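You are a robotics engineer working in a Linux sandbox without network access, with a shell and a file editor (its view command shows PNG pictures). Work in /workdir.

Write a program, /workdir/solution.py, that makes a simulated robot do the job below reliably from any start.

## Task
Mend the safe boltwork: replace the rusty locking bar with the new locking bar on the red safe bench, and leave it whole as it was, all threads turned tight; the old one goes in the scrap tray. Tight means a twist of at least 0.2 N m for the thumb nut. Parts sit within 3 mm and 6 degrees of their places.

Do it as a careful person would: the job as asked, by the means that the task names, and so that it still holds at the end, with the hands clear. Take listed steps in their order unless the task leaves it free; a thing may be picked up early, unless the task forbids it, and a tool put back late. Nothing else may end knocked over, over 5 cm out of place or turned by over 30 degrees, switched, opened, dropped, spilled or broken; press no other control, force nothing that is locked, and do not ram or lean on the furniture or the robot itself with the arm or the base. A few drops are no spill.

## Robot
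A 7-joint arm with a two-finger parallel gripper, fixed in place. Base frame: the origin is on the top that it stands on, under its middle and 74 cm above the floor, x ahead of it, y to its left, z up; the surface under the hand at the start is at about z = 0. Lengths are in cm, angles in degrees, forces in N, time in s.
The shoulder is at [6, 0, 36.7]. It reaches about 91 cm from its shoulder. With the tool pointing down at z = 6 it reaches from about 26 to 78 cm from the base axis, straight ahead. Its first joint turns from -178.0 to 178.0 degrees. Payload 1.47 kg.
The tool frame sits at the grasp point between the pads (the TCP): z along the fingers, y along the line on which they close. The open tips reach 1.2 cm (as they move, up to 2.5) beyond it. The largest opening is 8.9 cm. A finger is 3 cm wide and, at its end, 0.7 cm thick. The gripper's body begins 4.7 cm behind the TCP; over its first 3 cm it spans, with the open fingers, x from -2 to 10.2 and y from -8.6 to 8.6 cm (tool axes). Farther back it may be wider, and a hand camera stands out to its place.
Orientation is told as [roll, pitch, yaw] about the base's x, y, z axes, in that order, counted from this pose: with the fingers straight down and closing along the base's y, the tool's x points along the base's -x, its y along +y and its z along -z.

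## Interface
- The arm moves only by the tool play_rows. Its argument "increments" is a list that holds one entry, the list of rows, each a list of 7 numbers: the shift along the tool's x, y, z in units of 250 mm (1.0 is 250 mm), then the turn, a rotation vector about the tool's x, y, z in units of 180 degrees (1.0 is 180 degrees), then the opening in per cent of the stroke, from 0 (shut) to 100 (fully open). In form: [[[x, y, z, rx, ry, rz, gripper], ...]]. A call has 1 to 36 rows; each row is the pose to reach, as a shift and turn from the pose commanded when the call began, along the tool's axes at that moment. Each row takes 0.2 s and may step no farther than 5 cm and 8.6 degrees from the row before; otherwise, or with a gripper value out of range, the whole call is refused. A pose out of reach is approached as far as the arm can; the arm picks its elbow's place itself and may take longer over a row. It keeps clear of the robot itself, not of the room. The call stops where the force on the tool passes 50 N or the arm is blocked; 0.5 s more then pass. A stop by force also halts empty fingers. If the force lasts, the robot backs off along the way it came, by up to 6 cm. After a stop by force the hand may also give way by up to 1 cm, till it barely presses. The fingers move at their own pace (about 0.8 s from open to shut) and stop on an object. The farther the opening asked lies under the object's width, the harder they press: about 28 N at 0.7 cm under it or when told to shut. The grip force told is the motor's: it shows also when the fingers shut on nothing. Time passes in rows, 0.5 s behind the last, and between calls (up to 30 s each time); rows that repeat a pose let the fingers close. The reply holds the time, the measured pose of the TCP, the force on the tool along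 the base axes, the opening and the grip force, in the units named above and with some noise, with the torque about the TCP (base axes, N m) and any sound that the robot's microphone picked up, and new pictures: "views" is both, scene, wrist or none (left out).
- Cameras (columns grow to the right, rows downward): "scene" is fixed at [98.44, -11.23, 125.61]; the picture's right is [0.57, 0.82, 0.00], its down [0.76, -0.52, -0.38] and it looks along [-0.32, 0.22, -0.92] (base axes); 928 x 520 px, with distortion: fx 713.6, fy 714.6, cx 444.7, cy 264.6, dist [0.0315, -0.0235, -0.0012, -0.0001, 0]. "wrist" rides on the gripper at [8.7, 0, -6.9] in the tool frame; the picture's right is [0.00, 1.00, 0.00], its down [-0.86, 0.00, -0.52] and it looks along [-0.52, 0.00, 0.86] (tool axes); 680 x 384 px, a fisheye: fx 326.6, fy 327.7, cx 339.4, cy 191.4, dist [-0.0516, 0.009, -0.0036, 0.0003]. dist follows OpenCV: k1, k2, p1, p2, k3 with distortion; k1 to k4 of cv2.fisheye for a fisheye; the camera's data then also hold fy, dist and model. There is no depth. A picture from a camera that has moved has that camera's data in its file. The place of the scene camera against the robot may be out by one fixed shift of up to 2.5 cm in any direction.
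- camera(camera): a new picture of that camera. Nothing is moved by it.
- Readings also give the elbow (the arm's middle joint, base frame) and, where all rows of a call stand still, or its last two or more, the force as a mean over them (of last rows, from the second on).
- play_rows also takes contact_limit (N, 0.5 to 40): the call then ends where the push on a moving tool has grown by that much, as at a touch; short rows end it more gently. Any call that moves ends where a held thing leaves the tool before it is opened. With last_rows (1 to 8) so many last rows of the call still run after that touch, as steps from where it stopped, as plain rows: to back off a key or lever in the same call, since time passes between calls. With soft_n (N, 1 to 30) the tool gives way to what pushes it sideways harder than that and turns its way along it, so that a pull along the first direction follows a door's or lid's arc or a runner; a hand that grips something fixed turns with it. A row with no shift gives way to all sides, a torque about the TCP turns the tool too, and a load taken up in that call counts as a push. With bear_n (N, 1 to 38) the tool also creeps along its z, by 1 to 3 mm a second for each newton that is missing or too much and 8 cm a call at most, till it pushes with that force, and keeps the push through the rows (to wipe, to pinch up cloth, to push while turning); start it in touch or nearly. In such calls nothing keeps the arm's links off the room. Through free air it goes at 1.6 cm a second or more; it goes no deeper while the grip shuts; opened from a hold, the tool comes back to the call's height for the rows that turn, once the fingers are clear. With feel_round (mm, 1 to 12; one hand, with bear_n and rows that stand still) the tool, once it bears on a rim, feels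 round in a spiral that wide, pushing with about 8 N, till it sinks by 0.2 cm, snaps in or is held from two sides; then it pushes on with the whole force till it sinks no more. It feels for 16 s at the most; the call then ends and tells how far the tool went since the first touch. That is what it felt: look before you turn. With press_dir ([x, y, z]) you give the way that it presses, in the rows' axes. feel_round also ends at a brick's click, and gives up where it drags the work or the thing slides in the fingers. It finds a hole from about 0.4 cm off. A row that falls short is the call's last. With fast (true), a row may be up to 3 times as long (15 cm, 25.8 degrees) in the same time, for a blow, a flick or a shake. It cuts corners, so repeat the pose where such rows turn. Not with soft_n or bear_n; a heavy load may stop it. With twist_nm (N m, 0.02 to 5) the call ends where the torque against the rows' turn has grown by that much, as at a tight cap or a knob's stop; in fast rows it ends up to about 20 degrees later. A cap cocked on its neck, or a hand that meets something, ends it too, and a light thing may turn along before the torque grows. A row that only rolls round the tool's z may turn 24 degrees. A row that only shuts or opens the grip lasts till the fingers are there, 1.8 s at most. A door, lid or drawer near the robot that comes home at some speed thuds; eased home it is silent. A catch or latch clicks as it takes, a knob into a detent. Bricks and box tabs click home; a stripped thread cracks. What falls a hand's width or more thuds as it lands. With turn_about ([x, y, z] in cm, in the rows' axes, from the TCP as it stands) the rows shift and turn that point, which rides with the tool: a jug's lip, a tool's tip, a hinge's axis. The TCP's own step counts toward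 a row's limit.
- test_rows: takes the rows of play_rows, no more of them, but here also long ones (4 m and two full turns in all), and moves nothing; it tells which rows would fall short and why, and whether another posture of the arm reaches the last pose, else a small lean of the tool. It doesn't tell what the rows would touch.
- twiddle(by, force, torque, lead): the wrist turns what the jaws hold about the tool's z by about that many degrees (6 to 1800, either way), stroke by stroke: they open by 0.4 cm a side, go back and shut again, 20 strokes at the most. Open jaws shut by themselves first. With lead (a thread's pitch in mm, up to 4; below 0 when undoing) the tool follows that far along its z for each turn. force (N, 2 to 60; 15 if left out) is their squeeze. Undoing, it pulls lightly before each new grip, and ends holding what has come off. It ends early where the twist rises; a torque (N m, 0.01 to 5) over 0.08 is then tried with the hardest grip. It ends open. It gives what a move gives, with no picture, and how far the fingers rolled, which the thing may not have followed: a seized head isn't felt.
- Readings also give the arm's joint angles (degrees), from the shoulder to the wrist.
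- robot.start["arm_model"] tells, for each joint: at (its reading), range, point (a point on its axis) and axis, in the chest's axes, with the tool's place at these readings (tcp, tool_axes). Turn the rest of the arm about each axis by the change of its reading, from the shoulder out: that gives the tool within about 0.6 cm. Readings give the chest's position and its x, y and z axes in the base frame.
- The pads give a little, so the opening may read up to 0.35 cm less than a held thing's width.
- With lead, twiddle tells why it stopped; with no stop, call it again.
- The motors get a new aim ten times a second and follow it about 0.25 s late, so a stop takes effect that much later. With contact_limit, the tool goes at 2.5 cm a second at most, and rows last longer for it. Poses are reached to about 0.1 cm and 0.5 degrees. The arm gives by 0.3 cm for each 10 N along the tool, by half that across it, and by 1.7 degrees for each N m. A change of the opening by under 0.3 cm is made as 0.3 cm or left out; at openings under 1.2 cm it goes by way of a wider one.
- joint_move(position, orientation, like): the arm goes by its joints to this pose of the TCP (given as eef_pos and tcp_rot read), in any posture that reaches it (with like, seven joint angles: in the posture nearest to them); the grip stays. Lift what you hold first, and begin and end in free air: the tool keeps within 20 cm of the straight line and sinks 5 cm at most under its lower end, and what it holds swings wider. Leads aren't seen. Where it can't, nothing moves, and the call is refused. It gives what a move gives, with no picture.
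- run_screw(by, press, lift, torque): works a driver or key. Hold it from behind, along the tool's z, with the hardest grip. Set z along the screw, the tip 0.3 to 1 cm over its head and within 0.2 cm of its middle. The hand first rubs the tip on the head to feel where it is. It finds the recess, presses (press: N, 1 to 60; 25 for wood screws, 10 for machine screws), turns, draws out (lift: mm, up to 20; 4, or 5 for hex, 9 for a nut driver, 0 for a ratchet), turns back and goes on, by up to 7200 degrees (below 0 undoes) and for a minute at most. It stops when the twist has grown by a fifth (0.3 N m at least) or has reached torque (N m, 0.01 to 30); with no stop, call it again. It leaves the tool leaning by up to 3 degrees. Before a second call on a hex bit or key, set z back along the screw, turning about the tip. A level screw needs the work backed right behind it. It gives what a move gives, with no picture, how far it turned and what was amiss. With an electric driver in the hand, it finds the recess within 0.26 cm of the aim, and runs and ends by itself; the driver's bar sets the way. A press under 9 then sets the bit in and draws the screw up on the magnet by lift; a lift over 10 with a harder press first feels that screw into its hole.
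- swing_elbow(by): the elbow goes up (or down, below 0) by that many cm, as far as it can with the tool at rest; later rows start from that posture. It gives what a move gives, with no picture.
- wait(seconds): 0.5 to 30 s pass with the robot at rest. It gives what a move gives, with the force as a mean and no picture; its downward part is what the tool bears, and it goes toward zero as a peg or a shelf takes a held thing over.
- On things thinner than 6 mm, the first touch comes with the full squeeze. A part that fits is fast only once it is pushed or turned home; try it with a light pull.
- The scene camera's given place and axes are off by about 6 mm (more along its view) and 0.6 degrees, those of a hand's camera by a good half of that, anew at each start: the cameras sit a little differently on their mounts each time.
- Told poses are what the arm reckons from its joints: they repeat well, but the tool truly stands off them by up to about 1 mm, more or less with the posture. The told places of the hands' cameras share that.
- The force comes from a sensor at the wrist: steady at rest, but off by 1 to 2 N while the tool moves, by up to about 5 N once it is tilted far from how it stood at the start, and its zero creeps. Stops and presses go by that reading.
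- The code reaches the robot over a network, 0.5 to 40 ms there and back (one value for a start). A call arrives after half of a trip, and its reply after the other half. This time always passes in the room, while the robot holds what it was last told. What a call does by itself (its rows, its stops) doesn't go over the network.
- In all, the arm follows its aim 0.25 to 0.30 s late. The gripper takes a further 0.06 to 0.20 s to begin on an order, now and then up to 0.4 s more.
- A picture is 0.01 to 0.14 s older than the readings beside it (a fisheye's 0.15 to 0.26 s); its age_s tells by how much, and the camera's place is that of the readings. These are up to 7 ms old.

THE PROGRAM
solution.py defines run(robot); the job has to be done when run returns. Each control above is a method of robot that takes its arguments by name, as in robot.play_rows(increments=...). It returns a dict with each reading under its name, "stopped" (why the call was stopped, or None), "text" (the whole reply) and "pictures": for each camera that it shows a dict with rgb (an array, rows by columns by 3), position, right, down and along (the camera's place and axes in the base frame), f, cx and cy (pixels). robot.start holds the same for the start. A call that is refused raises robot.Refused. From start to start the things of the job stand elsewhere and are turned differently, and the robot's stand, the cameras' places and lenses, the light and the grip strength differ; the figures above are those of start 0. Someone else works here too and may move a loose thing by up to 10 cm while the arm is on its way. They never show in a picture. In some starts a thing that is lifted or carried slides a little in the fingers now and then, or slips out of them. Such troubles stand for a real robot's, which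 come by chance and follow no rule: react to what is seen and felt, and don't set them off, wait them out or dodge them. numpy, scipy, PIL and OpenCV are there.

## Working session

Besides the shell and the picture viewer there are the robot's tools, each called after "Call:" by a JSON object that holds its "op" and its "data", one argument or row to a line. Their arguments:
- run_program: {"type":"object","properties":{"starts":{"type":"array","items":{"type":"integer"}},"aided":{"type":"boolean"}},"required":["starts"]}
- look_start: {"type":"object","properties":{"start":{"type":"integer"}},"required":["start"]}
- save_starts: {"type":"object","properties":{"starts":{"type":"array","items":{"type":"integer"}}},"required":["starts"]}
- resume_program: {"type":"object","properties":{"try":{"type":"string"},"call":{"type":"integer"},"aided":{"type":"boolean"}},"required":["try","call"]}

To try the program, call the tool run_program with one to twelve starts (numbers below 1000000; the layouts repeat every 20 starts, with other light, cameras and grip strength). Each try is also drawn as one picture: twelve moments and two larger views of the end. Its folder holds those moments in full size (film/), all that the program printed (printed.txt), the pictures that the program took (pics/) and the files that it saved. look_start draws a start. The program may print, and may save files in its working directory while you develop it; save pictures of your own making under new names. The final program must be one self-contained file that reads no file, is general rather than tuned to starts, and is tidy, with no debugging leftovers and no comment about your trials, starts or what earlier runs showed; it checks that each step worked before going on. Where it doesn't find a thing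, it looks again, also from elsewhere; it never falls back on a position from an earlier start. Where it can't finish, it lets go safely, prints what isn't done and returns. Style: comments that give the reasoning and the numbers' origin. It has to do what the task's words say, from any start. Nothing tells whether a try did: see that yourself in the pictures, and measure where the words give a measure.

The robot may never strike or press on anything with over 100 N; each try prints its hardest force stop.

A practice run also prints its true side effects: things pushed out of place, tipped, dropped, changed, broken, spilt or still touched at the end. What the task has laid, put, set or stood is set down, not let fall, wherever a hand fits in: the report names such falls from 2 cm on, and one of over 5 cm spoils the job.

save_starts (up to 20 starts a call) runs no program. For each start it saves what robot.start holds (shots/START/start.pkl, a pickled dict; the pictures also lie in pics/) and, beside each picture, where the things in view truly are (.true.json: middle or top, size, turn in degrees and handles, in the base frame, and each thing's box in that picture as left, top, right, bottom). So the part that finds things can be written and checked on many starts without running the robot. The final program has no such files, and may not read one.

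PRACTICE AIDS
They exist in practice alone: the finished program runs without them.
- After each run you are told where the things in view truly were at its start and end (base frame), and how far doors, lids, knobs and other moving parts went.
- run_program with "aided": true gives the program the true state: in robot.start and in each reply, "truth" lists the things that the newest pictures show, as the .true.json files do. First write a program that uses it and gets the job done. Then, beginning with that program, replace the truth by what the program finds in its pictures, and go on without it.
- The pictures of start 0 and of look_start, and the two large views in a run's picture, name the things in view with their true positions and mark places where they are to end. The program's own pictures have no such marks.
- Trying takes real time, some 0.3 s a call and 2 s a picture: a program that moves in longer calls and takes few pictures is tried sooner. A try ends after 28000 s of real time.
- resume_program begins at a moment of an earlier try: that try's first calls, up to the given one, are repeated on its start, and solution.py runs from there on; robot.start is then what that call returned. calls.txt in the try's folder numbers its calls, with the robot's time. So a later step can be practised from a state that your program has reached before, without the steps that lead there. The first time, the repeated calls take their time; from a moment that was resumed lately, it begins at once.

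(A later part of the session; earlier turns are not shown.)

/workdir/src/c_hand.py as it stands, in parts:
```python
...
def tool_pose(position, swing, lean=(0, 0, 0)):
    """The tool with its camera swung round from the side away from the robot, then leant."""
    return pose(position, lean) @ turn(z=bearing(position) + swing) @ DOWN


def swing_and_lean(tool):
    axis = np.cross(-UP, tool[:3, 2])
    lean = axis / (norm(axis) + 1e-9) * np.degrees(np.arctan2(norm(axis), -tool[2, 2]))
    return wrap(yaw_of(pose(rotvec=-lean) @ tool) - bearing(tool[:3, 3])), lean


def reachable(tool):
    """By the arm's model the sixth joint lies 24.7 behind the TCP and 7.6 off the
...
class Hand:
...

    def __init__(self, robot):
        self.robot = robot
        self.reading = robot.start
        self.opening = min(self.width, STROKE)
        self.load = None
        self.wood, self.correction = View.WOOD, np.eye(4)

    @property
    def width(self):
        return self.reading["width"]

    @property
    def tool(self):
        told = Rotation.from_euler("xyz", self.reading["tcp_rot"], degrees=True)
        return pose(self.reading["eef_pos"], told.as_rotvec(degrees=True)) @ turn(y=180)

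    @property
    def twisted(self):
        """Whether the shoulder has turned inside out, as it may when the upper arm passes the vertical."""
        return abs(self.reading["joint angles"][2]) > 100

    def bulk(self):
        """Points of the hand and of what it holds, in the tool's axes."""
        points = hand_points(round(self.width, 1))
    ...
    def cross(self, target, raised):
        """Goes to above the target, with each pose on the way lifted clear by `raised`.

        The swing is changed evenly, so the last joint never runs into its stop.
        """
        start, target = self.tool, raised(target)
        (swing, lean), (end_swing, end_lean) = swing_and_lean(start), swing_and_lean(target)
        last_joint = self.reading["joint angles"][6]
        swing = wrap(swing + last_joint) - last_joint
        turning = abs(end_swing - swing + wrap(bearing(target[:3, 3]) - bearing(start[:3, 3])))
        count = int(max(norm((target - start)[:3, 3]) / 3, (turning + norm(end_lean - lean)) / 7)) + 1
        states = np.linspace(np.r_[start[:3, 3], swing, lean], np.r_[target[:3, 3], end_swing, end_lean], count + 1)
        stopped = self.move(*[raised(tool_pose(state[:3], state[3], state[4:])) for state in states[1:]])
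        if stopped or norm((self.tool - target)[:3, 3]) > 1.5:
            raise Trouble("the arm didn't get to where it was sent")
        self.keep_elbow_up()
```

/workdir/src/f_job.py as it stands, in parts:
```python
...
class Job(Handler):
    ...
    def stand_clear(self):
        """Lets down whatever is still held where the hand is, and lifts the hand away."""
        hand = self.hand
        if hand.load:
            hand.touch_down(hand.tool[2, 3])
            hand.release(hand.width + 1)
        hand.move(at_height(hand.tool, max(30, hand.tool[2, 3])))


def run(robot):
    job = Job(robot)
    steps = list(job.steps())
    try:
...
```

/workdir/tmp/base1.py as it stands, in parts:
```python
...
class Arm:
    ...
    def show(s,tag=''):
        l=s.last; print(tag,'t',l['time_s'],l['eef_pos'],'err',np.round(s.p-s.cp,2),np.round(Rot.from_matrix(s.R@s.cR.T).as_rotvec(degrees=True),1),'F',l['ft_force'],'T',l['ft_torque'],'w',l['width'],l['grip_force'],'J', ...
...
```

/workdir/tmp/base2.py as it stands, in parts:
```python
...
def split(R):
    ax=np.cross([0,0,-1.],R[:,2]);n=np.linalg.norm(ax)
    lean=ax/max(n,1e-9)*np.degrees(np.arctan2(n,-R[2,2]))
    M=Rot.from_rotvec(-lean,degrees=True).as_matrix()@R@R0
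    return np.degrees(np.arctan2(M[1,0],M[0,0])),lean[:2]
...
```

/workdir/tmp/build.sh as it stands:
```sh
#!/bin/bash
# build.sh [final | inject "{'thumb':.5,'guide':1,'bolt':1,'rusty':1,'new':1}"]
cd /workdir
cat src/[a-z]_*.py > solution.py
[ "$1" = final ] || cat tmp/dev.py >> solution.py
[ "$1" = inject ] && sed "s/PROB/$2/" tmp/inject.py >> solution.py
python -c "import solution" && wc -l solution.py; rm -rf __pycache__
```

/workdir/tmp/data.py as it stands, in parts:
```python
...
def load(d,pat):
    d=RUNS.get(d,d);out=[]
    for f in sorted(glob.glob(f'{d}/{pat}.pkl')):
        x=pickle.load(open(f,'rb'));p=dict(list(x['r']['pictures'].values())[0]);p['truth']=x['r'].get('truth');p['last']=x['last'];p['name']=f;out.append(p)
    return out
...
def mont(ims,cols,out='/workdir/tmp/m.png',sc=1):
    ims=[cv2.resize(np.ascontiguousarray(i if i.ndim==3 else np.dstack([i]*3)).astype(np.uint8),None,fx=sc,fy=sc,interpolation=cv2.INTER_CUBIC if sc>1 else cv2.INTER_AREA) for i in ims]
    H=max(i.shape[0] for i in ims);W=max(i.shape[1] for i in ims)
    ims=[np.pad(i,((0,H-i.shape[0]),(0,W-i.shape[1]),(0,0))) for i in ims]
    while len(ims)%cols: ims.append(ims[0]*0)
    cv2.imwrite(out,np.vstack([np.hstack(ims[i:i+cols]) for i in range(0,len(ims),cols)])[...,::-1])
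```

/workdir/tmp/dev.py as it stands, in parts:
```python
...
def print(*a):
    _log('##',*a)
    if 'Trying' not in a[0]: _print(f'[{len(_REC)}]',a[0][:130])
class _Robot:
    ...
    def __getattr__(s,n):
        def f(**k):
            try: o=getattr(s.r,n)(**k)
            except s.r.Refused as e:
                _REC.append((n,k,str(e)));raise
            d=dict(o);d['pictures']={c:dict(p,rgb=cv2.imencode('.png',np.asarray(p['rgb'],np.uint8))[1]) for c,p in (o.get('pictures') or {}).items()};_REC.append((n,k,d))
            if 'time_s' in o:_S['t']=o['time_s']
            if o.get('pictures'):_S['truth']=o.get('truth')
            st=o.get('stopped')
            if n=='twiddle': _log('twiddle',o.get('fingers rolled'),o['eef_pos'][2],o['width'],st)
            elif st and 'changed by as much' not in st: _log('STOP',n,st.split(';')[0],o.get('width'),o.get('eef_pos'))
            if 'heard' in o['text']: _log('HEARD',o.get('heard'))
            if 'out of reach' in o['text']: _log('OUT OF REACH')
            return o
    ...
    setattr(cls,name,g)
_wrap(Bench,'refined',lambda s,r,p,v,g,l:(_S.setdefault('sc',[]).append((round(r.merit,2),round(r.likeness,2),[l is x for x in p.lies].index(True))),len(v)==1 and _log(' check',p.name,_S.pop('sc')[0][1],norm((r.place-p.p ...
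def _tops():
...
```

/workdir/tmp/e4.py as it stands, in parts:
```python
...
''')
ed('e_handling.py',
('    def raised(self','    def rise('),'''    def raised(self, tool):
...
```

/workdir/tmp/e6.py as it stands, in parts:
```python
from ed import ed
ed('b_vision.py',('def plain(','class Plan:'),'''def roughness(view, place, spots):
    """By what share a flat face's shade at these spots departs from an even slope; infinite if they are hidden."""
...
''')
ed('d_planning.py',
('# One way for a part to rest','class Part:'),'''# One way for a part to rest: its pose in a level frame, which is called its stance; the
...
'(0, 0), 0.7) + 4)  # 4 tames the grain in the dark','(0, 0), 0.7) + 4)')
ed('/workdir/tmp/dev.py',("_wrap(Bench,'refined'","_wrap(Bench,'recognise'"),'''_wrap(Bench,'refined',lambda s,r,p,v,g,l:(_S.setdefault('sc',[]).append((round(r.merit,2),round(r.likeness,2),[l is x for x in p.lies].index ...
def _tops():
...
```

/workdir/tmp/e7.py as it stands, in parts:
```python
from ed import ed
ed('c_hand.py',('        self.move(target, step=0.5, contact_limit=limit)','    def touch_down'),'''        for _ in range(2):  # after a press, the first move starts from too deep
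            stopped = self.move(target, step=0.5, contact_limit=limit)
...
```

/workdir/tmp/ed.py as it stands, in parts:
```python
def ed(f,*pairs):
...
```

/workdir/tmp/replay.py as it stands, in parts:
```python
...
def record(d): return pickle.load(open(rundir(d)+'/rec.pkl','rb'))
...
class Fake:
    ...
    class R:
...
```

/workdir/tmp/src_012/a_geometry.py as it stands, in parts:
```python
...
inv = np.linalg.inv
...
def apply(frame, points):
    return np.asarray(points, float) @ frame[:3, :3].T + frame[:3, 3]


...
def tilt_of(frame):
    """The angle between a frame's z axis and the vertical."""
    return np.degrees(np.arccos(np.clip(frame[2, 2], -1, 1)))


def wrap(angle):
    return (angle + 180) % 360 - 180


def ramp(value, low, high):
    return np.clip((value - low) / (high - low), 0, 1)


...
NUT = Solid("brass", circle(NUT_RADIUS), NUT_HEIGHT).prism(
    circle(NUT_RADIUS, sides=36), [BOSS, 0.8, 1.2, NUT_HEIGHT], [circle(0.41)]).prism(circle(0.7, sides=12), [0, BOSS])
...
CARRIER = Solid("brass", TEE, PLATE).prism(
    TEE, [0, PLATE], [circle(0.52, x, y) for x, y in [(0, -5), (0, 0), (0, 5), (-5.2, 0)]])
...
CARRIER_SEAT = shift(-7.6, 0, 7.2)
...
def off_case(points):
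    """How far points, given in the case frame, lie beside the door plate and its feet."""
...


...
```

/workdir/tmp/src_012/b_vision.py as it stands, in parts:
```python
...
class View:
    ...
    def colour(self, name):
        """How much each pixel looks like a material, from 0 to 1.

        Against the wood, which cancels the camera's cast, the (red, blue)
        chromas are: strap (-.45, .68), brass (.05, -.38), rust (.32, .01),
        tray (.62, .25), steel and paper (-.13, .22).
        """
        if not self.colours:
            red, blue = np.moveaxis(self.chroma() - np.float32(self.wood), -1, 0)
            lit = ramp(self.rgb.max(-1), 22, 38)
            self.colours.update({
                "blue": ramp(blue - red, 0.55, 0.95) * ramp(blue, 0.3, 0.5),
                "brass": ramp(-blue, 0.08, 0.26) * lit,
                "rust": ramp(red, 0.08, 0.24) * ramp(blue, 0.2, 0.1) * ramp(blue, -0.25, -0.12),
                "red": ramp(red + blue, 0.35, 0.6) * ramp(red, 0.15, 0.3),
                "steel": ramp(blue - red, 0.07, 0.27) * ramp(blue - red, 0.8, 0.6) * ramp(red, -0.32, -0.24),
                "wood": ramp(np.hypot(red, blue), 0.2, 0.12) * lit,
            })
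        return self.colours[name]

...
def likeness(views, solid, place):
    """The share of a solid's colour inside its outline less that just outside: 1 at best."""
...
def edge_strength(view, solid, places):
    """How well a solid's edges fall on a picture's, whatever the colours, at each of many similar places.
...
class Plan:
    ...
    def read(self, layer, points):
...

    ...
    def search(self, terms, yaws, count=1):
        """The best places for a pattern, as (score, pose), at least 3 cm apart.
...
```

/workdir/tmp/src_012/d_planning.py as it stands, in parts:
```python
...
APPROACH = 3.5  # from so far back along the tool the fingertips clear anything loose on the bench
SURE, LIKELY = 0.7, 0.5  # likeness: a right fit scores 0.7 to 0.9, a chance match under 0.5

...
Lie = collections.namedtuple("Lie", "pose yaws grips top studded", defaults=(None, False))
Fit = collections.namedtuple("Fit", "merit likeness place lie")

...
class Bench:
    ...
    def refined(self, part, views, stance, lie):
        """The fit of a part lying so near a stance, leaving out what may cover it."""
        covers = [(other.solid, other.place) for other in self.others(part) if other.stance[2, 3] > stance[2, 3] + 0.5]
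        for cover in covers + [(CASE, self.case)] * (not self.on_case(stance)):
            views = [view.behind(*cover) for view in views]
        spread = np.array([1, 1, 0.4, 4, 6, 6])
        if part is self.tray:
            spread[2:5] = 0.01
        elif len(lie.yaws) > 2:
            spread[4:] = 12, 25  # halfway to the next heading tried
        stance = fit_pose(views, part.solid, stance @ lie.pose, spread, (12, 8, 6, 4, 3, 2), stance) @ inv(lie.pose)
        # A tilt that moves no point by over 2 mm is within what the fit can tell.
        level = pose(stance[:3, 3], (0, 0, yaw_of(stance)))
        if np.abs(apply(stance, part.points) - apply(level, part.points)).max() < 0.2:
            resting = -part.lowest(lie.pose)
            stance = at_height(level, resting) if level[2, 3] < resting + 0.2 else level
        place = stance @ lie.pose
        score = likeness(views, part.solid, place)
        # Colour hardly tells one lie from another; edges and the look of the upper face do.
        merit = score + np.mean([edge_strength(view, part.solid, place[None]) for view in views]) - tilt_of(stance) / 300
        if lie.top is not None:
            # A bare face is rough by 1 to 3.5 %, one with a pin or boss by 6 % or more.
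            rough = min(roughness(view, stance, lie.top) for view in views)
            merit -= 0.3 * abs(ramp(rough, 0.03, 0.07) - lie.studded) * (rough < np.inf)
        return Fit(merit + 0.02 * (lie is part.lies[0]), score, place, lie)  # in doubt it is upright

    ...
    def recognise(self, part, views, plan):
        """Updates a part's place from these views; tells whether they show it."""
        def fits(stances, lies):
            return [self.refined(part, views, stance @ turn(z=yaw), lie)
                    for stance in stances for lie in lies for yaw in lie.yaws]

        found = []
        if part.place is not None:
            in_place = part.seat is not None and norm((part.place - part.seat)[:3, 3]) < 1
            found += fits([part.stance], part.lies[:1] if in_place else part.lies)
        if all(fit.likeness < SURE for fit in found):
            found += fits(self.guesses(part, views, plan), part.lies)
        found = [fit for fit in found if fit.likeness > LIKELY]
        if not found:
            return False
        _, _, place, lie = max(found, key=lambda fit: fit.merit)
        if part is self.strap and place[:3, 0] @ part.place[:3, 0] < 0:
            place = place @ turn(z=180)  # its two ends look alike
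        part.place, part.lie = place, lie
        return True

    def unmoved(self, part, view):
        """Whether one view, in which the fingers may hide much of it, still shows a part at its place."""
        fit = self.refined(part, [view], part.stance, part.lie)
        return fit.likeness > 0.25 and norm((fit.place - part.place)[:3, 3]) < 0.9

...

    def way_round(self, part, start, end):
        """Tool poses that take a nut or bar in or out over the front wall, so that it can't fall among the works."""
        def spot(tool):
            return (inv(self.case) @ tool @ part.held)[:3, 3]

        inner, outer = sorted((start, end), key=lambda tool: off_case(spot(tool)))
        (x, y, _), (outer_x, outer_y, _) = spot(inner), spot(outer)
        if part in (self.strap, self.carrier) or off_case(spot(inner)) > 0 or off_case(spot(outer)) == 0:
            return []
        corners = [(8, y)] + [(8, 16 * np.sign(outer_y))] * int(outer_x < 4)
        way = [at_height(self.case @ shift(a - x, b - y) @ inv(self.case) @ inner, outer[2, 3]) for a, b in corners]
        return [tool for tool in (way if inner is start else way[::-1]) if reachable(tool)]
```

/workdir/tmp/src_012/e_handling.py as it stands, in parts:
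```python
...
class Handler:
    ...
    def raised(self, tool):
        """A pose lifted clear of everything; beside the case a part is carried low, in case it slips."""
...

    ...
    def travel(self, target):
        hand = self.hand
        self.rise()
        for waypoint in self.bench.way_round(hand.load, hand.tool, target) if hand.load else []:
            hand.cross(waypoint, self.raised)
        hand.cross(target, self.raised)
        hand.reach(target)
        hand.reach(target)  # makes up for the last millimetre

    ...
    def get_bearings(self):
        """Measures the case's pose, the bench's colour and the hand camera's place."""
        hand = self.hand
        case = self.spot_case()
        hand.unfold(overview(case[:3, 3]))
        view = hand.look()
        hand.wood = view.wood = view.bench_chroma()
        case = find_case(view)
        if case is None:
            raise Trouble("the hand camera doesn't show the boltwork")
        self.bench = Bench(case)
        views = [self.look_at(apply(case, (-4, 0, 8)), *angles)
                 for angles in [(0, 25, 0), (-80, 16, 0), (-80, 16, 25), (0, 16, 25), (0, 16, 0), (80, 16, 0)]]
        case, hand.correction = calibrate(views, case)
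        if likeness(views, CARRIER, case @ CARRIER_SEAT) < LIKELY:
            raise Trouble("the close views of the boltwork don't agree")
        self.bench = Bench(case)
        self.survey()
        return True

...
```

View /workdir/tmp/m.png

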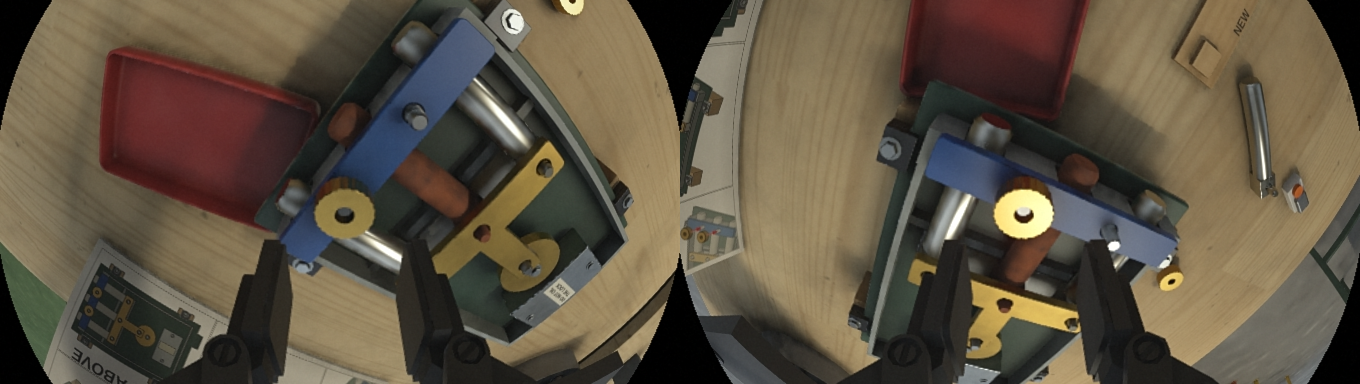

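```bash
cd /workdir/tmp && cat > e8.py <<'E'
from ed import ed
ed('b_vision.py','''            self.colours.update({''','''            glare = ramp(self.rgb[..., 1], 235, 250) * ramp(self.rgb[..., 1] - self.rgb[..., 2], 25, 50)
            self.colours.update({''',
'"brass": ramp(-blue, 0.08, 0.26) * lit,','"brass": np.maximum(ramp(-blue, 0.08, 0.26) * lit, glare),  # glaring brass is pale yellow')
ed('d_planning.py',
'SURE, LIKELY = 0.7, 0.5  # likeness: a right fit scores 0.7 to 0.9, a chance match under 0.5',
'SURE, LIKELY = 1.05, 0.78  # likeness plus edge strength: a right fit scores 1 to 1.6, a chance match under 0.8',
'"merit likeness place lie"','"merit score place lie"',
('        score = likeness(views, part.solid, place)\n','        if lie.top is not None'),'''        score = likeness(views, part.solid, place) + np.mean([edge_strength(v, part.solid, place[None]) for v in views])
        merit = score - tilt_of(stance) / 300  # a lie that has to tilt far is the wrong one
''',
'fit.likeness < SURE','fit.score < SURE','fit.likeness > LIKELY','fit.score > LIKELY','fit.likeness > 0.25','fit.score > 0.5',
('    def way_round(',''),'''    def way_round(self, part, inner, outer):
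        """Places between two others by which a nut or bar passes over the front wall,
        so that it can't fall among the works, and then keeps off the case's overhang."""
        (_, y, _), (outer_x, outer_y, _) = ends = apply(inv(self.case), [inner, outer])
        if part in (self.strap, self.carrier) or off_case(ends[0]) > 0 or off_case(ends[1]) == 0:
            return []
        front = 9 if part.solid is NUT else 12
        corners = [(front, y, 0)] + [(front, 17 * np.sign(outer_y), 0)] * int(outer_x < 4)
        return list(apply(self.case, corners))
''')
ed('c_hand.py','''    @property
    def twisted(self):''','''    @property
    def attitude(self):
        """The tool's swing and lean; near a half turn, the last joint tells which way it has swung."""
        swing, lean = swing_and_lean(self.tool)
        last_joint = self.reading["joint angles"][6]
        return wrap(swing + last_joint) - last_joint, lean

    @property
    def twisted(self):''',
('        (swing, lean), (end_swing, end_lean) =','        turning ='),'''        (swing, lean), (end_swing, end_lean) = self.attitude, swing_and_lean(target)
''')
ed('e_handling.py',('        for waypoint in self.bench.way_round','        hand.cross(target, self.raised)'),'''        if hand.load:
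            here, there = hand.load.place[:3, 3], (target @ hand.load.held)[:3, 3]
            way_out, way_in = (self.bench.way_round(hand.load, *ends) for ends in [(here, there), (there, here)])
            swing, lean = hand.attitude if way_out else swing_and_lean(target)  # no turning over the case
            for place in way_out + way_in[::-1]:
                waypoint = self.raised(tool_pose(place, np.clip(swing, -150, 150), lean))
                if reachable(waypoint):
                    hand.cross(waypoint, self.raised)
''','if likeness(views, CARRIER, case @ CARRIER_SEAT) < LIKELY:','if likeness(views, CARRIER, case @ CARRIER_SEAT) < 0.5:')
ed('/workdir/tmp/dev.py','r.likeness','r.score',"if 'out of reach' in o['text']:","if 'out of reach' in o['text'] and n!='swing_elbow':")
E
python e8.py && python t22.py new | cut -c1-150 | awk 'NR%4==0 || !/truetilt 0/' && ./build.sh inject "{'thumb':.6,'guide':1,'bolt':1,'rusty':1,'new':1}"
```

```text
start26 [0 188]  see new locking bar True 1.19(1.17)/0 0.81(1.11)/1 0.78(1.08)/2 [ -10.4  -11.3    1.  -169.2    0. ] err [ 0.13 -0.12 -0.05] yaw 1 tr
start26 [0 201]  see new locking bar True 1.09(1.09)/1 1.04(1.04)/2 0.97(0.96)/0 [ -11.    -9.9    1.  -171.8   90. ] err [ 0.15 -0.21  0.  ] yaw 1 tr
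start29 [0 214]  see new locking bar True 1.09(1.07)/0 0.86(1.16)/2 0.81(1.12)/1 [ -4.8  13.8   1.  150.9   0. ] err [-0.07 -0.09 -0.05] yaw -0 trueti
start32 [0 183]  see new locking bar True 1.07(1.05)/0 0.75(1.05)/2 0.74(1.04)/1 [ 20.3 -14.4   1.2 -14.3   0. ] err [-0.04  0.04  0.19] yaw -0 trueti
start36 [0 204]  see new locking bar True 1.10(1.10)/0 0.75(1.06)/1 0.70(1.02)/2 [  15.2  -11.5    1.4 -139.6    4. ] err [-0.07 -0.13  0.09] yaw -0 t
start38 [0 182]  see new locking bar True 1.22(1.20)/0 0.82(1.12)/2 0.80(1.10)/1 [ -5.3 -14.    1.  104.1   0. ] err [-0.01 -0.03 -0.05] yaw -0 trueti
start38 [0 218]  see new locking bar True 1.22(1.20)/0 0.81(1.11)/2 0.80(1.10)/1 [-34.5 -25.7   1.  107.7   0. ] err [-0.    0.05 -0.05] yaw 1 truetil
start20 [0 165]  see new locking bar True 1.14(1.13)/0 0.74(1.05)/2 0.72(1.02)/1 [ -6.8 -13.3   1.2  19.2   3.3] err [0.12 0.19 0.2 ] yaw -0 truetilt 
start21 [0 165]  see new locking bar True 1.13(1.11)/0 0.75(1.05)/2 0.74(1.04)/1 [ 11.  -11.4   1.  -42.1   0. ] err [ 0.07 -0.05 -0.05] yaw -0 trueti
start25 [0 165]  see new locking bar True 1.13(1.18)/0 0.87(1.16)/2 0.85(1.13)/1 [ 11.7 -12.8   1.4  95.7   4.1] err [-0.13 -0.16  0.05] yaw -1 trueti
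start25 [0 204]  see new locking bar True 1.17(1.15)/0 0.78(1.08)/2 0.77(1.07)/1 [ 16.6 -15.    1.    5.6   0. ] err [ 0.02 -0.17 -0.05] yaw 0 truetil
start26 [0 169]  see new locking bar True 1.20(1.18)/0 0.82(1.12)/1 0.81(1.11)/2 [ -10.3  -11.3    1.  -169.2    0. ] err [ 0.13 -0.1  -0.05] yaw 1 tr
start26 [0 190]  see new locking bar True 1.17(1.15)/0 0.80(1.10)/1 0.79(1.09)/2 [ -3.   16.5   1.  177.5   0. ] err [ 0.16 -0.15 -0.05] yaw 0 truetil
start26 [0 233]  see new locking bar True 1.10(1.09)/0 0.76(1.06)/2 0.74(1.05)/1 [  0.   16.5   1.  177.3   2.5] err [ 0.21 -0.09 -0.  ] yaw 0 truetil
start26 [0 348]  see new locking bar True 1.15(1.14)/0 0.77(1.08)/1 0.77(1.07)/2 [  0.3  16.6   1.  177.3   2.3] err [ 0.16 -0.1  -0.04] yaw 0 truetil
start27 [0 168]  see new locking bar True 1.22(1.20)/0 0.83(1.13)/2 0.83(1.13)/1 [ 20.2 -10.5   1.  -12.6   0. ] err [ 0.14  0.15 -0.05] yaw 1 truetil
start27 [0 177]  see new locking bar True 1.17(1.15)/0 0.80(1.10)/1 0.78(1.08)/2 [ 11.1 -13.5   1.  -13.7   0. ] err [ 0.1   0.04 -0.05] yaw 0 truetil
start27 [0 181]  see new locking bar True 1.16(1.14)/0 0.78(1.08)/2 0.78(1.08)/1 [ 11.1 -13.4   1.  -13.5   0. ] err [ 0.05  0.12 -0.05] yaw 1 truetil
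start29 [0 165]  see new locking bar True 1.22(1.20)/0 0.88(1.19)/2 0.83(1.14)/1 [ -4.8  13.9   0.9 150.6   2.3] err [-0.02 -0.07 -0.15] yaw -1 trueti
start30 [0 165]  see new locking bar True 1.15(1.13)/0 0.76(1.06)/2 0.76(1.06)/1 [ 16.8  -6.6   1.7 132.1   0. ] err [-0.07  0.19  0.1 ] yaw -3 trueti
start30 [0 185]  see new locking bar True 1.29(1.27)/0 0.89(1.19)/1 0.88(1.18)/2 [-26.9 -18.    1.  123.4   0. ] err [ 0.04  0.02 -0.05] yaw 0 truetil
start33 [0 165]  see new locking bar True 1.12(1.10)/0 0.77(1.07)/2 0.75(1.05)/1 [ -3.6 -14.9   1.  -48.9   0. ] err [ 0.11 -0.1  -0.05] yaw -1 trueti
start35 [0 165]  see new locking bar True 1.18(1.16)/0 0.79(1.09)/2 0.77(1.07)/1 [  8.5  -8.    1.  -66.7   0. ] err [ 0.05  0.01 -0.05] yaw -1 trueti
start36 [0 174]  see new locking bar True 1.12(1.12)/0 0.76(1.07)/2 0.75(1.06)/1 [  15.2  -11.4    1.5 -139.     4.3] err [-0.02 -0.14  0.22] yaw -0 t
start37 [0 183]  see new locking bar True 1.03(1.05)/2 0.96(0.98)/1 0.88(0.86)/0 [ 13.7  -3.6   1.3 -37.6  90.7] err [-0.07  0.02 -0.16] yaw -0 trueti
start38 [0 165]  see new locking bar True 1.18(1.16)/0 0.79(1.09)/2 0.77(1.07)/1 [ -5.4 -14.    1.  104.7   0. ] err [-0.05 -0.02 -0.05] yaw 1 truetil
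1726 solution.py
```

Call:
{"op": "run_program", "data": {
  "starts": [41,42,43,47,48,53],
  "aided": true
}}

```text
start 41: the program ran to its end; ended at 1524 s after 531 calls; force stops 0; side effects: sd rusty was dropped, not set down; picture: runs/014_start41/film.png
truly, at the start (base frame, cm): locking bar middle [35.0, 53.2, 6.9], turned 90.0 degrees; locking bar middle [41.3, 67.4, 1.7], turned 48.0 degrees; locking bar middle [25.0, 53.2, 6.9], turned 90.0 degrees; bolt carrier middle [30.0, 46.3, 7.6], turned 90.0 degrees; guide strap middle [30.0, 56.4, 7.6], turned 90.0 degrees; thumb nut middle [32.5, 56.4, 8.8], turned 90.0 degrees; thumb nut middle [27.5, 56.4, 8.8], turned 90.0 degrees; rusty locking bar middle [30.0, 53.2, 6.9], turned 90.0 degrees; scrap tray top [22.6, 67.1, 0.4], turned 38.0 degrees; leaflet middle [-0.1, 45.8, 13.3], turned 93.0 degrees
truly, at the end (base frame, cm): locking bar middle [35.0, 53.2, 6.9], turned 90.0 degrees; locking bar middle [30.0, 53.2, 6.9], turned 90.0 degrees; locking bar middle [25.0, 53.2, 6.9], turned 90.0 degrees; bolt carrier middle [30.0, 46.2, 7.6], turned 90.0 degrees; guide strap middle [29.9, 56.5, 7.6], turned 90.0 degrees; thumb nut middle [32.5, 56.4, 8.8], turned 31.0 degrees; thumb nut middle [36.0, 65.3, 1.2], turned 90.0 degrees; rusty locking bar middle [18.6, 69.1, 2.1], turned 36.0 degrees; scrap tray top [21.8, 67.5, 0.4], turned 35.0 degrees; scrap tray middle [21.8, 67.5, 1.2], turned 35.0 degrees; motor block middle [55.0, 65.0, 1.1], turned 76.0 degrees; leaflet middle [-0.1, 45.8, 13.3], turned 93.0 degrees
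[530] Stopped because the fingers can't get at the thumb nut. Not done: tightening thumb nut 2; checking that the rusty bar is still in

start 42: the program ran to its end; ended at 1453 s after 517 calls; force stops 0; side effects: none; picture: runs/014_start42/film.png
truly, at the start (base frame, cm): locking bar middle [53.2, -35.0, 6.9], turned 0.0 degrees; locking bar middle [52.4, -44.9, 1.7], turned 168.0 degrees; locking bar middle [53.2, -25.0, 6.9], turned 0.0 degrees; bolt carrier middle [46.2, -30.0, 7.6], turned 0.0 degrees; guide strap middle [56.4, -30.0, 7.6], turned 0.0 degrees; thumb nut middle [56.4, -32.5, 8.8], turned 0.0 degrees; thumb nut middle [56.4, -27.5, 8.8], turned 0.0 degrees; rusty locking bar middle [53.2, -30.0, 6.9], turned 0.0 degrees; scrap tray top [67.8, -21.7, 0.4], turned 122.0 degrees; leaflet middle [64.9, 2.5, 13.3], turned 8.0 degrees
truly, at the end (base frame, cm): locking bar middle [53.2, -35.0, 6.9], turned 0.0 degrees; locking bar middle [53.2, -30.0, 6.9], turned 0.0 degrees; locking bar middle [53.2, -25.0, 6.9], turned 0.0 degrees; bolt carrier middle [46.3, -30.1, 7.6], turned 1.0 degrees; guide strap middle [56.4, -30.0, 7.6], turned 180.0 degrees; thumb nut middle [56.4, -32.5, 8.8], turned -25.0 degrees; thumb nut middle [49.3, -38.0, 0.8], turned -85.0 degrees; rusty locking bar middle [67.4, -22.1, 1.4], turned -43.0 degrees; scrap tray top [67.8, -21.7, 0.4], turned 122.0 degrees; motor block middle [65.0, -55.0, 1.1], turned -14.0 degrees; scrap tray middle [67.8, -21.7, 1.2], turned 122.0 degrees
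[516] Stopped because the fingers can't get at the thumb nut. Not done: tightening thumb nut 2; checking that the rusty bar is still in

start 43: the program ran to its end; ended at 1180 s after 455 calls; force stops 0; side effects: none; picture: runs/014_start43/film.png
truly, at the start (base frame, cm): locking bar middle [30.0, 48.2, 6.9], turned 90.0 degrees; locking bar middle [40.5, 55.3, 1.7], turned 31.0 degrees; locking bar middle [20.0, 48.2, 6.9], turned 90.0 degrees; bolt carrier middle [25.0, 41.3, 7.6], turned 90.0 degrees; guide strap middle [25.0, 51.4, 7.6], turned 90.0 degrees; thumb nut middle [27.5, 51.4, 8.8], turned 90.0 degrees; thumb nut middle [22.5, 51.4, 8.8], turned 90.0 degrees; rusty locking bar middle [25.0, 48.2, 6.9], turned 90.0 degrees; scrap tray top [16.3, 60.7, 0.4], turned -91.0 degrees; leaflet middle [-7.3, 53.7, 13.3], turned 87.0 degrees
truly, at the end (base frame, cm): locking bar middle [30.0, 48.2, 6.9], turned 90.0 degrees; locking bar middle [25.1, 48.2, 6.9], turned 90.0 degrees; locking bar middle [20.0, 48.2, 6.9], turned 90.0 degrees; bolt carrier middle [25.0, 41.3, 7.6], turned 90.0 degrees; guide strap middle [25.1, 51.4, 7.6], turned -90.0 degrees; thumb nut middle [28.9, 59.7, 1.2], turned 101.0 degrees; thumb nut middle [22.6, 63.1, 0.8], turned 147.0 degrees; rusty locking bar middle [16.8, 60.6, 1.4], turned 74.0 degrees; scrap tray top [16.2, 60.7, 0.4], turned -91.0 degrees; scrap tray middle [16.2, 60.7, 1.2], turned -91.0 degrees; leaflet middle [-7.3, 53.7, 13.3], turned 87.0 degrees; motor block middle [50.0, 60.0, 1.1], turned 76.0 degrees
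[454] Stopped because the fingers can't get at the thumb nut. Not done: tightening thumb nut 1; tightening thumb nut 2; checking that th

start 47: the program ran to its end; ended at 1664 s after 687 calls; force stops 0; side effects: sd rusty was dropped, not set down; picture: runs/014_start47/film.png
truly, at the start (base frame, cm): locking bar middle [48.2, -30.0, 6.9], turned 0.0 degrees; locking bar middle [71.5, -35.5, 1.7], turned -13.0 degrees; locking bar middle [48.2, -20.0, 6.9], turned 0.0 degrees; bolt carrier middle [41.2, -25.0, 7.6], turned 0.0 degrees; guide strap middle [51.4, -25.0, 7.6], turned 0.0 degrees; thumb nut middle [51.4, -27.5, 8.8], turned 0.0 degrees; thumb nut middle [51.4, -22.5, 8.8], turned 0.0 degrees; rusty locking bar middle [48.2, -25.0, 6.9], turned 0.0 degrees; scrap tray top [64.9, -19.4, 0.4], turned 20.0 degrees; leaflet middle [60.5, 0.6, 13.3], turned -1.0 degrees; scrap tray middle [64.9, -19.4, 1.2], turned 20.0 degrees
truly, at the end (base frame, cm): locking bar middle [48.2, -30.0, 6.9], turned -1.0 degrees; locking bar middle [71.5, -35.5, 1.7], turned -13.0 degrees; locking bar middle [48.2, -20.0, 6.9], turned 0.0 degrees; bolt carrier middle [36.8, -51.1, 0.4], turned -60.0 degrees; guide strap middle [42.4, -41.5, 0.4], turned 54.0 degrees; thumb nut middle [60.1, -34.2, 1.1], turned -64.0 degrees; thumb nut middle [60.2, -37.8, 0.8], turned 142.0 degrees; rusty locking bar middle [58.1, -26.1, 5.4], turned 160.0 degrees; scrap tray top [64.9, -19.4, 0.4], turned 20.0 degrees; motor block middle [60.0, -50.0, 1.1], turned -14.0 degrees
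[686] Stopped because the rusty locking bar is nowhere to be seen. Not done: laying the rusty bar in the scrap tray; fitting the new bar

start 48: the program ran to its end; ended at 1740 s after 571 calls; force stops 0; side effects: sd rusty was dropped, not set down; picture: runs/014_start48/film.png
truly, at the start (base frame, cm): locking bar middle [34.1, 41.2, 6.9], turned 45.0 degrees; locking bar middle [46.6, 42.7, 1.7], turned 71.0 degrees; locking bar middle [27.0, 48.2, 6.9], turned 45.0 degrees; bolt carrier middle [25.6, 39.8, 7.6], turned 45.0 degrees; guide strap middle [32.8, 47.0, 7.6], turned 45.0 degrees; thumb nut middle [34.6, 45.2, 8.8], turned 45.0 degrees; thumb nut middle [31.0, 48.7, 8.8], turned 45.0 degrees; rusty locking bar middle [30.5, 44.7, 6.9], turned 45.0 degrees; scrap tray top [38.1, 60.3, 0.4], turned -101.0 degrees; motor block middle [56.6, 35.4, 1.1], turned 31.0 degrees; scrap tray middle [38.1, 60.3, 1.2], turned -101.0 degrees
truly, at the end (base frame, cm): locking bar middle [34.1, 41.1, 6.9], turned 45.0 degrees; locking bar middle [30.6, 44.8, 6.9], turned 46.0 degrees; locking bar middle [27.0, 48.2, 6.9], turned 45.0 degrees; bolt carrier middle [25.7, 39.8, 7.6], turned 45.0 degrees; guide strap middle [32.7, 47.0, 7.6], turned 45.0 degrees; thumb nut middle [34.6, 45.2, 8.8], turned -165.0 degrees; thumb nut middle [31.0, 48.7, 8.8], turned 122.0 degrees; rusty locking bar middle [37.5, 61.1, 1.4], turned 62.0 degrees; scrap tray top [38.2, 60.8, 0.4], turned -103.0 degrees; scrap tray middle [38.2, 60.8, 1.2], turned -103.0 degrees; leaflet middle [12.8, 76.2, 13.3], turned 47.0 degrees; motor block middle [56.6, 35.4, 1.1], turned 31.0 degrees
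[570] The boltwork is mended.

start 53: the program ran to its end; ended at 1728 s after 757 calls; force stops 0; side effects: none; picture: runs/014_start53/film.png
truly, at the start (base frame, cm): locking bar middle [58.8, 16.4, 6.9], turned 45.0 degrees; locking bar middle [65.4, 9.2, 1.7], turned -3.0 degrees; locking bar middle [51.8, 23.5, 6.9], turned 45.0 degrees; bolt carrier middle [50.4, 15.0, 7.6], turned 45.0 degrees; guide strap middle [57.5, 22.2, 7.6], turned 45.0 degrees; thumb nut middle [59.3, 20.5, 8.8], turned 45.0 degrees; thumb nut middle [55.8, 24.0, 8.8], turned 45.0 degrees; rusty locking bar middle [55.3, 20.0, 6.9], turned 45.0 degrees; scrap tray top [62.0, 35.0, 0.4], turned -19.0 degrees; leaflet middle [37.6, 48.4, 13.3], turned 38.0 degrees; scrap tray middle [62.0, 35.0, 1.2], turned -19.0 degrees
truly, at the end (base frame, cm): locking bar middle [58.8, 16.4, 6.9], turned 45.0 degrees; locking bar middle [65.4, 9.2, 1.7], turned -3.0 degrees; locking bar middle [51.8, 23.5, 6.9], turned 45.0 degrees; bolt carrier middle [52.0, -6.1, 0.4], turned -1.0 degrees; guide strap middle [66.1, 1.3, 0.4], turned 87.0 degrees; thumb nut middle [67.4, 16.7, 0.8], turned -69.0 degrees; thumb nut middle [63.8, 34.4, 1.2], turned -84.0 degrees; rusty locking bar middle [54.6, 41.5, 1.7], turned 58.0 degrees; scrap tray top [62.4, 34.8, 0.4], turned -19.0 degrees; leaflet middle [37.6, 48.4, 13.3], turned 38.0 degrees; scrap tray middle [62.4, 34.8, 1.2], turned -19.0 degrees
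[753] Stopped because the rusty bar didn't get down to the tray's floor. Not done: laying the rusty bar in the scrap tray; fitting the n
```

```bash
cd /workdir/tmp && cp -r ../src src_014 && cat > drops.py <<'E'
import sys,glob,re
for f in sorted(glob.glob('/workdir/runs/'+sys.argv[1]+'/log.txt')):
    print(f.split('/')[-2]);L=open(f).read().split('\n');last=None
    for i,l in enumerate(L):
        m=re.search(r'INJECT (.*?) \[',l)
        if m:
            s=[x for x in L[i+1:i+14] if ' see '+m[1] in x or ' survey '+m[1] in x][:1]
            s=re.sub(r'.*'+m[1],'',s[0]) if s else ''
            s=re.sub(r'(/\d) \S+/\d( \S+/\d)?',r'\1',s)
            print(re.sub(' +',' ',l.replace('INJECT','')+' ->'+s).replace('truetilt','tt').replace('locking ','').replace('True ','')[:150])
        elif ('##' in l and 'left the fingers' not in l) or 'STOP' in l or 'SLID' in l:
            t=l.split('] ',1)[1]
            if t!=last: print('     ',l[:110].replace('Trying again:',''))
            last=t
E
python drops.py '014*'
```

```text
014_start41
[46 261] thumb nut [ 4.5 -2.5 14.5] 0.0 -> 1.11(1.11)/1 [ 24. 4.6 1.3 132.3 90. ] err [ 0.01 -0.22 0.08] yaw 88 tt 90 0.5
[74 488] thumb nut [8.9 2.6 8.9] 0.0 -> 1.11(1.11)/1 [ 8.8 -5.5 1.3 -87.7 90. ] err [ 0.29 -0.07 0.08] yaw -88 tt 90 0.6
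[99 535] guide strap [-12.1 -21. 8.4] 0.0 -> 1.50(1.48)/0 [-13.9 -23.3 0. 69.3 0. ] err [-0.05 -0.02 -0.05] yaw 0 tt 0 0.4
[118 567] bolt carrier [-15. -3.1 14.3] 0.0 -> 1.40(1.38)/0 [-8.7 -0.7 8.5 -1.6 0. ] err [ 0.08 -0.07 -0.02] yaw 0 tt 0 0.5
[163 650] rusty bar [ 9.4 7. 12.4] 0.0 -> 1.27(1.25)/0 [ 12.9 11.4 1.4 -52.7 0. ] err [ 0.03 -0.07 -0.08] yaw 0 tt 0 1.1
[191 702] new bar [11.4 -2.3 9.3] 0.0 -> 1.16(1.14)/0 [10.6 -3.1 1. 6. 0. ] err [ 0.13 -0.05 -0.05] yaw 0 tt 0 0.7
      [203 726] ##  the new locking bar can't be fitted from this grip.
      [204 730] STOP play_rows stopped in row 20: the held thing left the tool 0.0 [32.66, 71.37, 12.27]
      [226 771] ##  the new locking bar can't be fitted from this grip.
      [287 894] STOP play_rows stopped in row 7: the held thing left the tool 0.0 [45.7, 23.5, 5.68]
      [325 969] STOP play_rows stopped in row 7: the held thing left the tool 0.0 [40.87, 50.02, 14.36]
[325 969] guide strap [ -6.4 -10.8 14.4] 0.0 -> 1.49(1.47)/0 [ -8.6 -15.3 0. 46.7 0. ] err [ 0.01 0.01 -0.05] yaw -0 tt 0 0.4
      [423 1334] ##  the fingers can't get at the thumb nut.
      [530 1522] ## Stopped because the fingers can't get at the thumb nut. Not done: tightening thumb nut 2; checki
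014_start42
[80 502] thumb nut [-3. -9.3 14.4] 0.0 -> 1.13(1.13)/2 [ -7.2 -8. 1.6 179.8 180. ] err [-0.11 0.06 0. ] yaw -95 tt 180 0.6
[103 543] guide strap [-21.4 -21.6 9.2] 0.0 -> 1.55(1.53)/0 [-22.1 -20.2 0. 40.3 0. ] err [-0.07 0.02 -0.05] yaw -180 tt 180 0.8
[123 577] bolt carrier [-30.8 -3.5 14.2] 0.0 -> 1.46(1.44)/0 [-35. 3.4 0. 162. 0. ] 0.5
[148 620] rusty bar [-3.5 0. 13.8] 0.0 -> 1.24(1.24)/1 [-3.2 0.1 6.3 -0.9 90. ] 1.8
[195 712] new bar [ -4.2 -15.2 5.4] 0.0 -> 1.09(1.07)/0 [ -4.3 -15.3 1.3 175.3 0. ] 0.2
      [215 760]  held new locking bar SLID [-0.15 -0.    0.3 ] turn 0.0 
      [248 825] STOP play_rows stopped in row 8: the held thing left the tool 0.0 [24.21, -27.43, 6.19]
      [285 905] ##  the guide strap is no longer where it was.
[304 943] guide strap [-10.3 -7.9 14.3] 0.0 -> 1.26(1.24)/0 [ -8.9 -14.1 0. 93.9 0. ] err [-0.01 -0.01 -0.05] yaw -180 tt 0 0.7
[362 1052] thumb nut [ 7.7 -3.1 10.8] 0.0 -> 1.48(1.46)/0 [ 6. -4.2 0. -0.1 0. ] err [-0.05 0.07 0. ] yaw 6 tt 0 0.7
      [409 1284] ##  the fingers can't get at the thumb nut.
      [516 1451] ## Stopped because the fingers can't get at the thumb nut. Not done: tightening thumb nut 2; checki
014_start43
[48 248] thumb nut [ 8.9 -17. 7.8] 0.0 -> 1.36(1.34)/0 [ 9. -17.5 -0. -90.4 0. ] err [ 0.05 -0.09 0. ] yaw -71 tt 0 0.6
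      [71 481]  held thumb nut SLID [ 0.71  0.   -0.01] turn 7.5 err [-0.01 -0.58  0.84] yaw -23 truetilt 0
[74 488] thumb nut [ 9.1 -3. 8.7] 0.0 -> 1.44(1.44)/2 [ 11.8 1.9 1.6 89.7 180. ] err [-0.09 -0.07 0. ] yaw 31 tt 180 0.5
[103 540] guide strap [ -6. -19.6 4.8] 0.0 -> 1.53(1.51)/0 [ -5.8 -19.2 -0. 47.5 0. ] err [-0.08 0.12 -0.05] yaw -0 tt 0 0.1
[122 576] bolt carrier [-20.1 -19.3 8.2] 0.0 -> 1.53(1.51)/0 [-17.7 -18.5 -0. -38.1 0. ] err [-0.05 0.04 -0.05] yaw 0 tt 0 0.5
[145 619] rusty bar [ 1.7 0. 14.3] 0.0 -> 1.25(1.25)/1 [-2.9 -0. 6.2 -0.5 90. ] err [-0.08 -0.02 0.05] yaw -0 tt 90 1.9
[196 719] new bar [ 9.6 -4.7 12.7] 0.0 -> 1.19(1.19)/1 [12.3 -0.2 1. 27.2 90. ] err [-0.01 -0.06 0. ] yaw 0 tt 90 0.8
[275 872] bolt carrier [-10.4 0. 8.8] 1.96 -> 1.25(1.23)/0 [-7.6 0. 7.2 0.3 0. ] err [ 0.01 -0.01 -0.04] yaw 1 tt 0 0.1
[295 912] guide strap [-1.6 -5.5 14.1] 0.0 -> 1.19(1.17)/0 [ -3.3 -16.8 -0. 35.9 0. ] err [-0.14 0.04 -0.05] yaw -180 tt 180 0.3
[338 991] thumb nut [ 9. -2.5 8.5] 0.0 -> 1.32(1.32)/2 [ 11.8 2.4 1.6 89.7 180. ] err [-0.09 0.04 0. ] yaw 33 tt 180 0.9
      [347 1006] ##  the fingers can't get at the thumb nut.
      [454 1177] ## Stopped because the fingers can't get at the thumb nut. Not done: tightening thumb nut 1; tighte
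014_start47
      [51 306] STOP play_rows stopped in row 5: the held thing left the tool 0.0 [60.41, -40.18, 7.86]
[81 544] thumb nut [ 8.9 -17. 7.9] 0.0 -> 1.39(1.37)/0 [ 8.8 -12.9 0. 0.1 0. ] err [ 0.09 -0.09 0. ] yaw -142 tt 0 0.7
[106 591] guide strap [ -5.7 -15.8 14.2] 0.0 -> 1.49(1.47)/0 [ -8.9 -16.5 0. 54. 0. ] err [ 0.11 0.04 -0.05] yaw 0 tt 0 0.3
[131 629] bolt carrier [-15. -26. 5.] 0.0 -> 1.51(1.49)/0 [-13.4 -28.3 0. -60.1 0. ] err [-0.01 0.02 -0.05] yaw -0 tt 0 0.1
[154 673] rusty bar [ 4.2 -0. 14.3] 0.0 -> False 0.36(0.38)/1 1.2
      [206 766] ##  the rusty locking bar is nowhere to be seen.
      [686 1660] ## Stopped because the rusty locking bar is nowhere to be seen. Not done: laying the rusty bar in t
014_start48
[80 493] thumb nut [ 7. -17.2 7.8] 0.0 -> 1.38(1.38)/2 [ 5.3 -18. 1.6 134.8 180. ] err [-0.02 0.05 0. ] yaw 10 tt 180 1.0
      [101 533] STOP play_rows stopped in row 18: the held thing left the tool 0.0 [44.37, 24.65, 7.72]
[118 562] bolt carrier [-10.5 -0.1 11.4] 0.0 -> 1.24(1.24)/0 [-7.7 -0.1 7.5 0.3 6.8] 0.1
      [132 584]  held bolt carrier SLID [ 0.04 -0.06  0.27] turn 7.03 
[160 642] rusty bar [ 9.3 -0. 13. ] 0.0 -> 1.20(1.23)/2 [10.6 5.3 2.4 52.9 86.1] 1.2
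[211 737] new bar [ 9.5 -0. 12.9] 0.0 -> 1.09(1.09)/2 [13.2 -2.8 1.4 15.4 90. ] 0.8
      [227 764] ##  the new locking bar can't be fitted from this grip.
      [229 768]  held new locking bar SLID [-1.38 -0.    1.92] turn 16.5 
[315 948] bolt carrier [-16.8 -11.7 14.4] 0.0 -> False 0.69(0.69)/0 0.6
      [357 1023]  held bolt carrier SLID [ 0.09 -0.01  0.6 ] turn -0.01 
      [366 1048] STOP play_rows stopped in row 12: it sank and bears again, or is held from two sides 2.21 [30.43, 3
[406 1121] guide strap [-1.7 -5.3 14.3] 0.0 -> 1.13(1.12)/0 [ -3.9 -15.3 0.4 30.4 4.8] err [-0.31 -0.98 -2.14] yaw 11 tt 21 0.3
      [570 1738] ## The boltwork is mended.
014_start53
[52 298] thumb nut [ 1.5 -8.1 14.5] 0.0 -> 1.45(1.43)/0 [ 3.1 -10.8 0. -45.2 0. ] err [-0.02 0.05 0. ] yaw 69 tt 0 1.3
[81 521] thumb nut [ 7.4 0.9 11.4] 0.0 -> 1.26(1.39)/2 [ 12.8 4.5 1.6 134.8 180. ] err [-0.09 0.02 -0.4 ] yaw -97 tt 180 0.8
[107 568] guide strap [ -9. -21. 5.3] 0.0 -> 1.53(1.51)/0 [ -8.8 -20.7 0. 42.1 0. ] err [-0.01 0.05 -0.05] yaw 0 tt 0 0.1
[126 603] bolt carrier [-23.9 -17.8 9. ] 0.0 -> 1.55(1.53)/0 [-22.2 -17.9 0. -45.7 0. ] err [ 0.02 -0.04 -0.05] yaw 0 tt 0 0.5
[149 650] rusty bar [ 0.4 1.9 14.7] 0.0 -> 1.18(1.18)/0 [-1.8 0. 6.3 -2.1 4. ] err [ 0.08 -0.1 0.05] yaw 0 tt 15 1.3
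      [206 743] ##  the rusty bar didn't get down to the tray's floor.
      [753 1715] ## Stopped because the rusty bar didn't get down to the tray's floor. Not done: laying the rusty ba
```

```bash
cd /workdir/tmp && sed -n '/^\[149/,/^\[206/p' ../runs/014_start53/log.txt | cut -c1-150; cat > show.py <<'E'
# show.py RUN:CALL... : wrist pictures at or just before these calls
from replay import *
ims=[];R={}
for a in sys.argv[1:]:
    d,c=a.split(':');rec=R.setdefault(d,None) or record(d)[1];R[d]=rec
    i=max(i for i in range(int(c)) if rec[i][0]=='camera');ims.append(cv2.imdecode(list(rec[i][2]['pictures'].values())[0]['rgb'],1)[:,90:590])
mont(ims,3)
E
python show.py 014_start41:423 014_start42:409 014_start43:347 014_start47:157 014_start47:160 014_start53:172 014_start48:319 014_start48:410 014_start53:153
```

```text
[149 650] INJECT rusty locking bar [ 0.4  1.9 14.7] 0.0
[149 650] ## Trying again: the rusty locking bar has left the fingers.
[153 656]  see scrap tray True 1.46(1.44)/0 [ 12.2   5.9   0.  116.    0. ] err [ 0.02 -0.01 -0.  ] yaw 0 truetilt 0 0.1
[157 663]  see rusty locking bar True 1.18(1.18)/0 0.91(0.97)/2 0.84(1.14)/1 [-1.8  0.   6.3 -2.1  4. ] err [ 0.08 -0.1   0.05] yaw 0 truetilt 15 1.3
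[161 669]  see rusty locking bar True 1.24(1.26)/0 0.92(0.95)/2 0.89(0.97)/1 [-1.8  0.   6.3 -2.  11.5] err [ 0.01 -0.02  0.03] yaw 0 truetilt 15 0.3
[161 669]  grip rusty locking bar [-1.1  0.   1.7] [-0.  0.  0.] [0.51 3.4 ] 0.9
[166 678]  check rusty locking bar 1.27 0.13
[170 687]  held rusty locking bar  [ 0.  0. -0.] turn -0.0 err [ 0.06 -0.09  0.04] yaw 0 truetilt 15
[175 696]  check scrap tray 1.39 0.02
[176 699]  lower rusty locking bar 1.59 [ 12.2   5.9   1.4 -64.    0. ]
[177 699]  held rusty locking bar  [ 0. -0. -0.] turn -0.0 err [ 0.01 -0.04 -0.06] yaw -0 truetilt 3
[182 707]  see scrap tray True 1.29(1.27)/0 [ 12.    6.1   0.  116.1   0. ] err [-0.28 -0.06  0.  ] yaw 0 truetilt 0 0.1
[183 707]  held rusty locking bar  [ 0. -0. -0.] turn -0.0 err [ 0.06 -0.05 -0.04] yaw 0 truetilt 4
[187 714]  check scrap tray 1.39 0.3
[188 717]  lower rusty locking bar 1.59 [ 12.    6.1   1.4 -48.9   0. ]
[189 717]  held rusty locking bar  [ 0. -0. -0.] turn -0.0 err [ 0.06 -0.04  0.04] yaw 0 truetilt 3
[194 725]  see scrap tray True 1.34(1.32)/0 [ 12.    6.    0.  116.1   0. ] err [-0.24 -0.04  0.  ] yaw 0 truetilt 0 0.1
[195 725]  held rusty locking bar  [ 0. -0. -0.] turn -0.0 err [-0.01 -0.01 -0.06] yaw -0 truetilt 4
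[199 732]  check scrap tray 1.38 0.22
[200 734]  lower rusty locking bar 1.58 [ 12.    6.    1.4 -48.9   0. ]
[201 734]  held rusty locking bar  [ 0. -0. -0.] turn -0.0 err [-0.01 -0.06 -0.07] yaw 0 truetilt 4
[206 743]  see scrap tray True 1.31(1.29)/0 [ 12.    6.    0.  116.1   0. ] err [-0.25 -0.05  0.  ] yaw 0 truetilt 0 0.1
```

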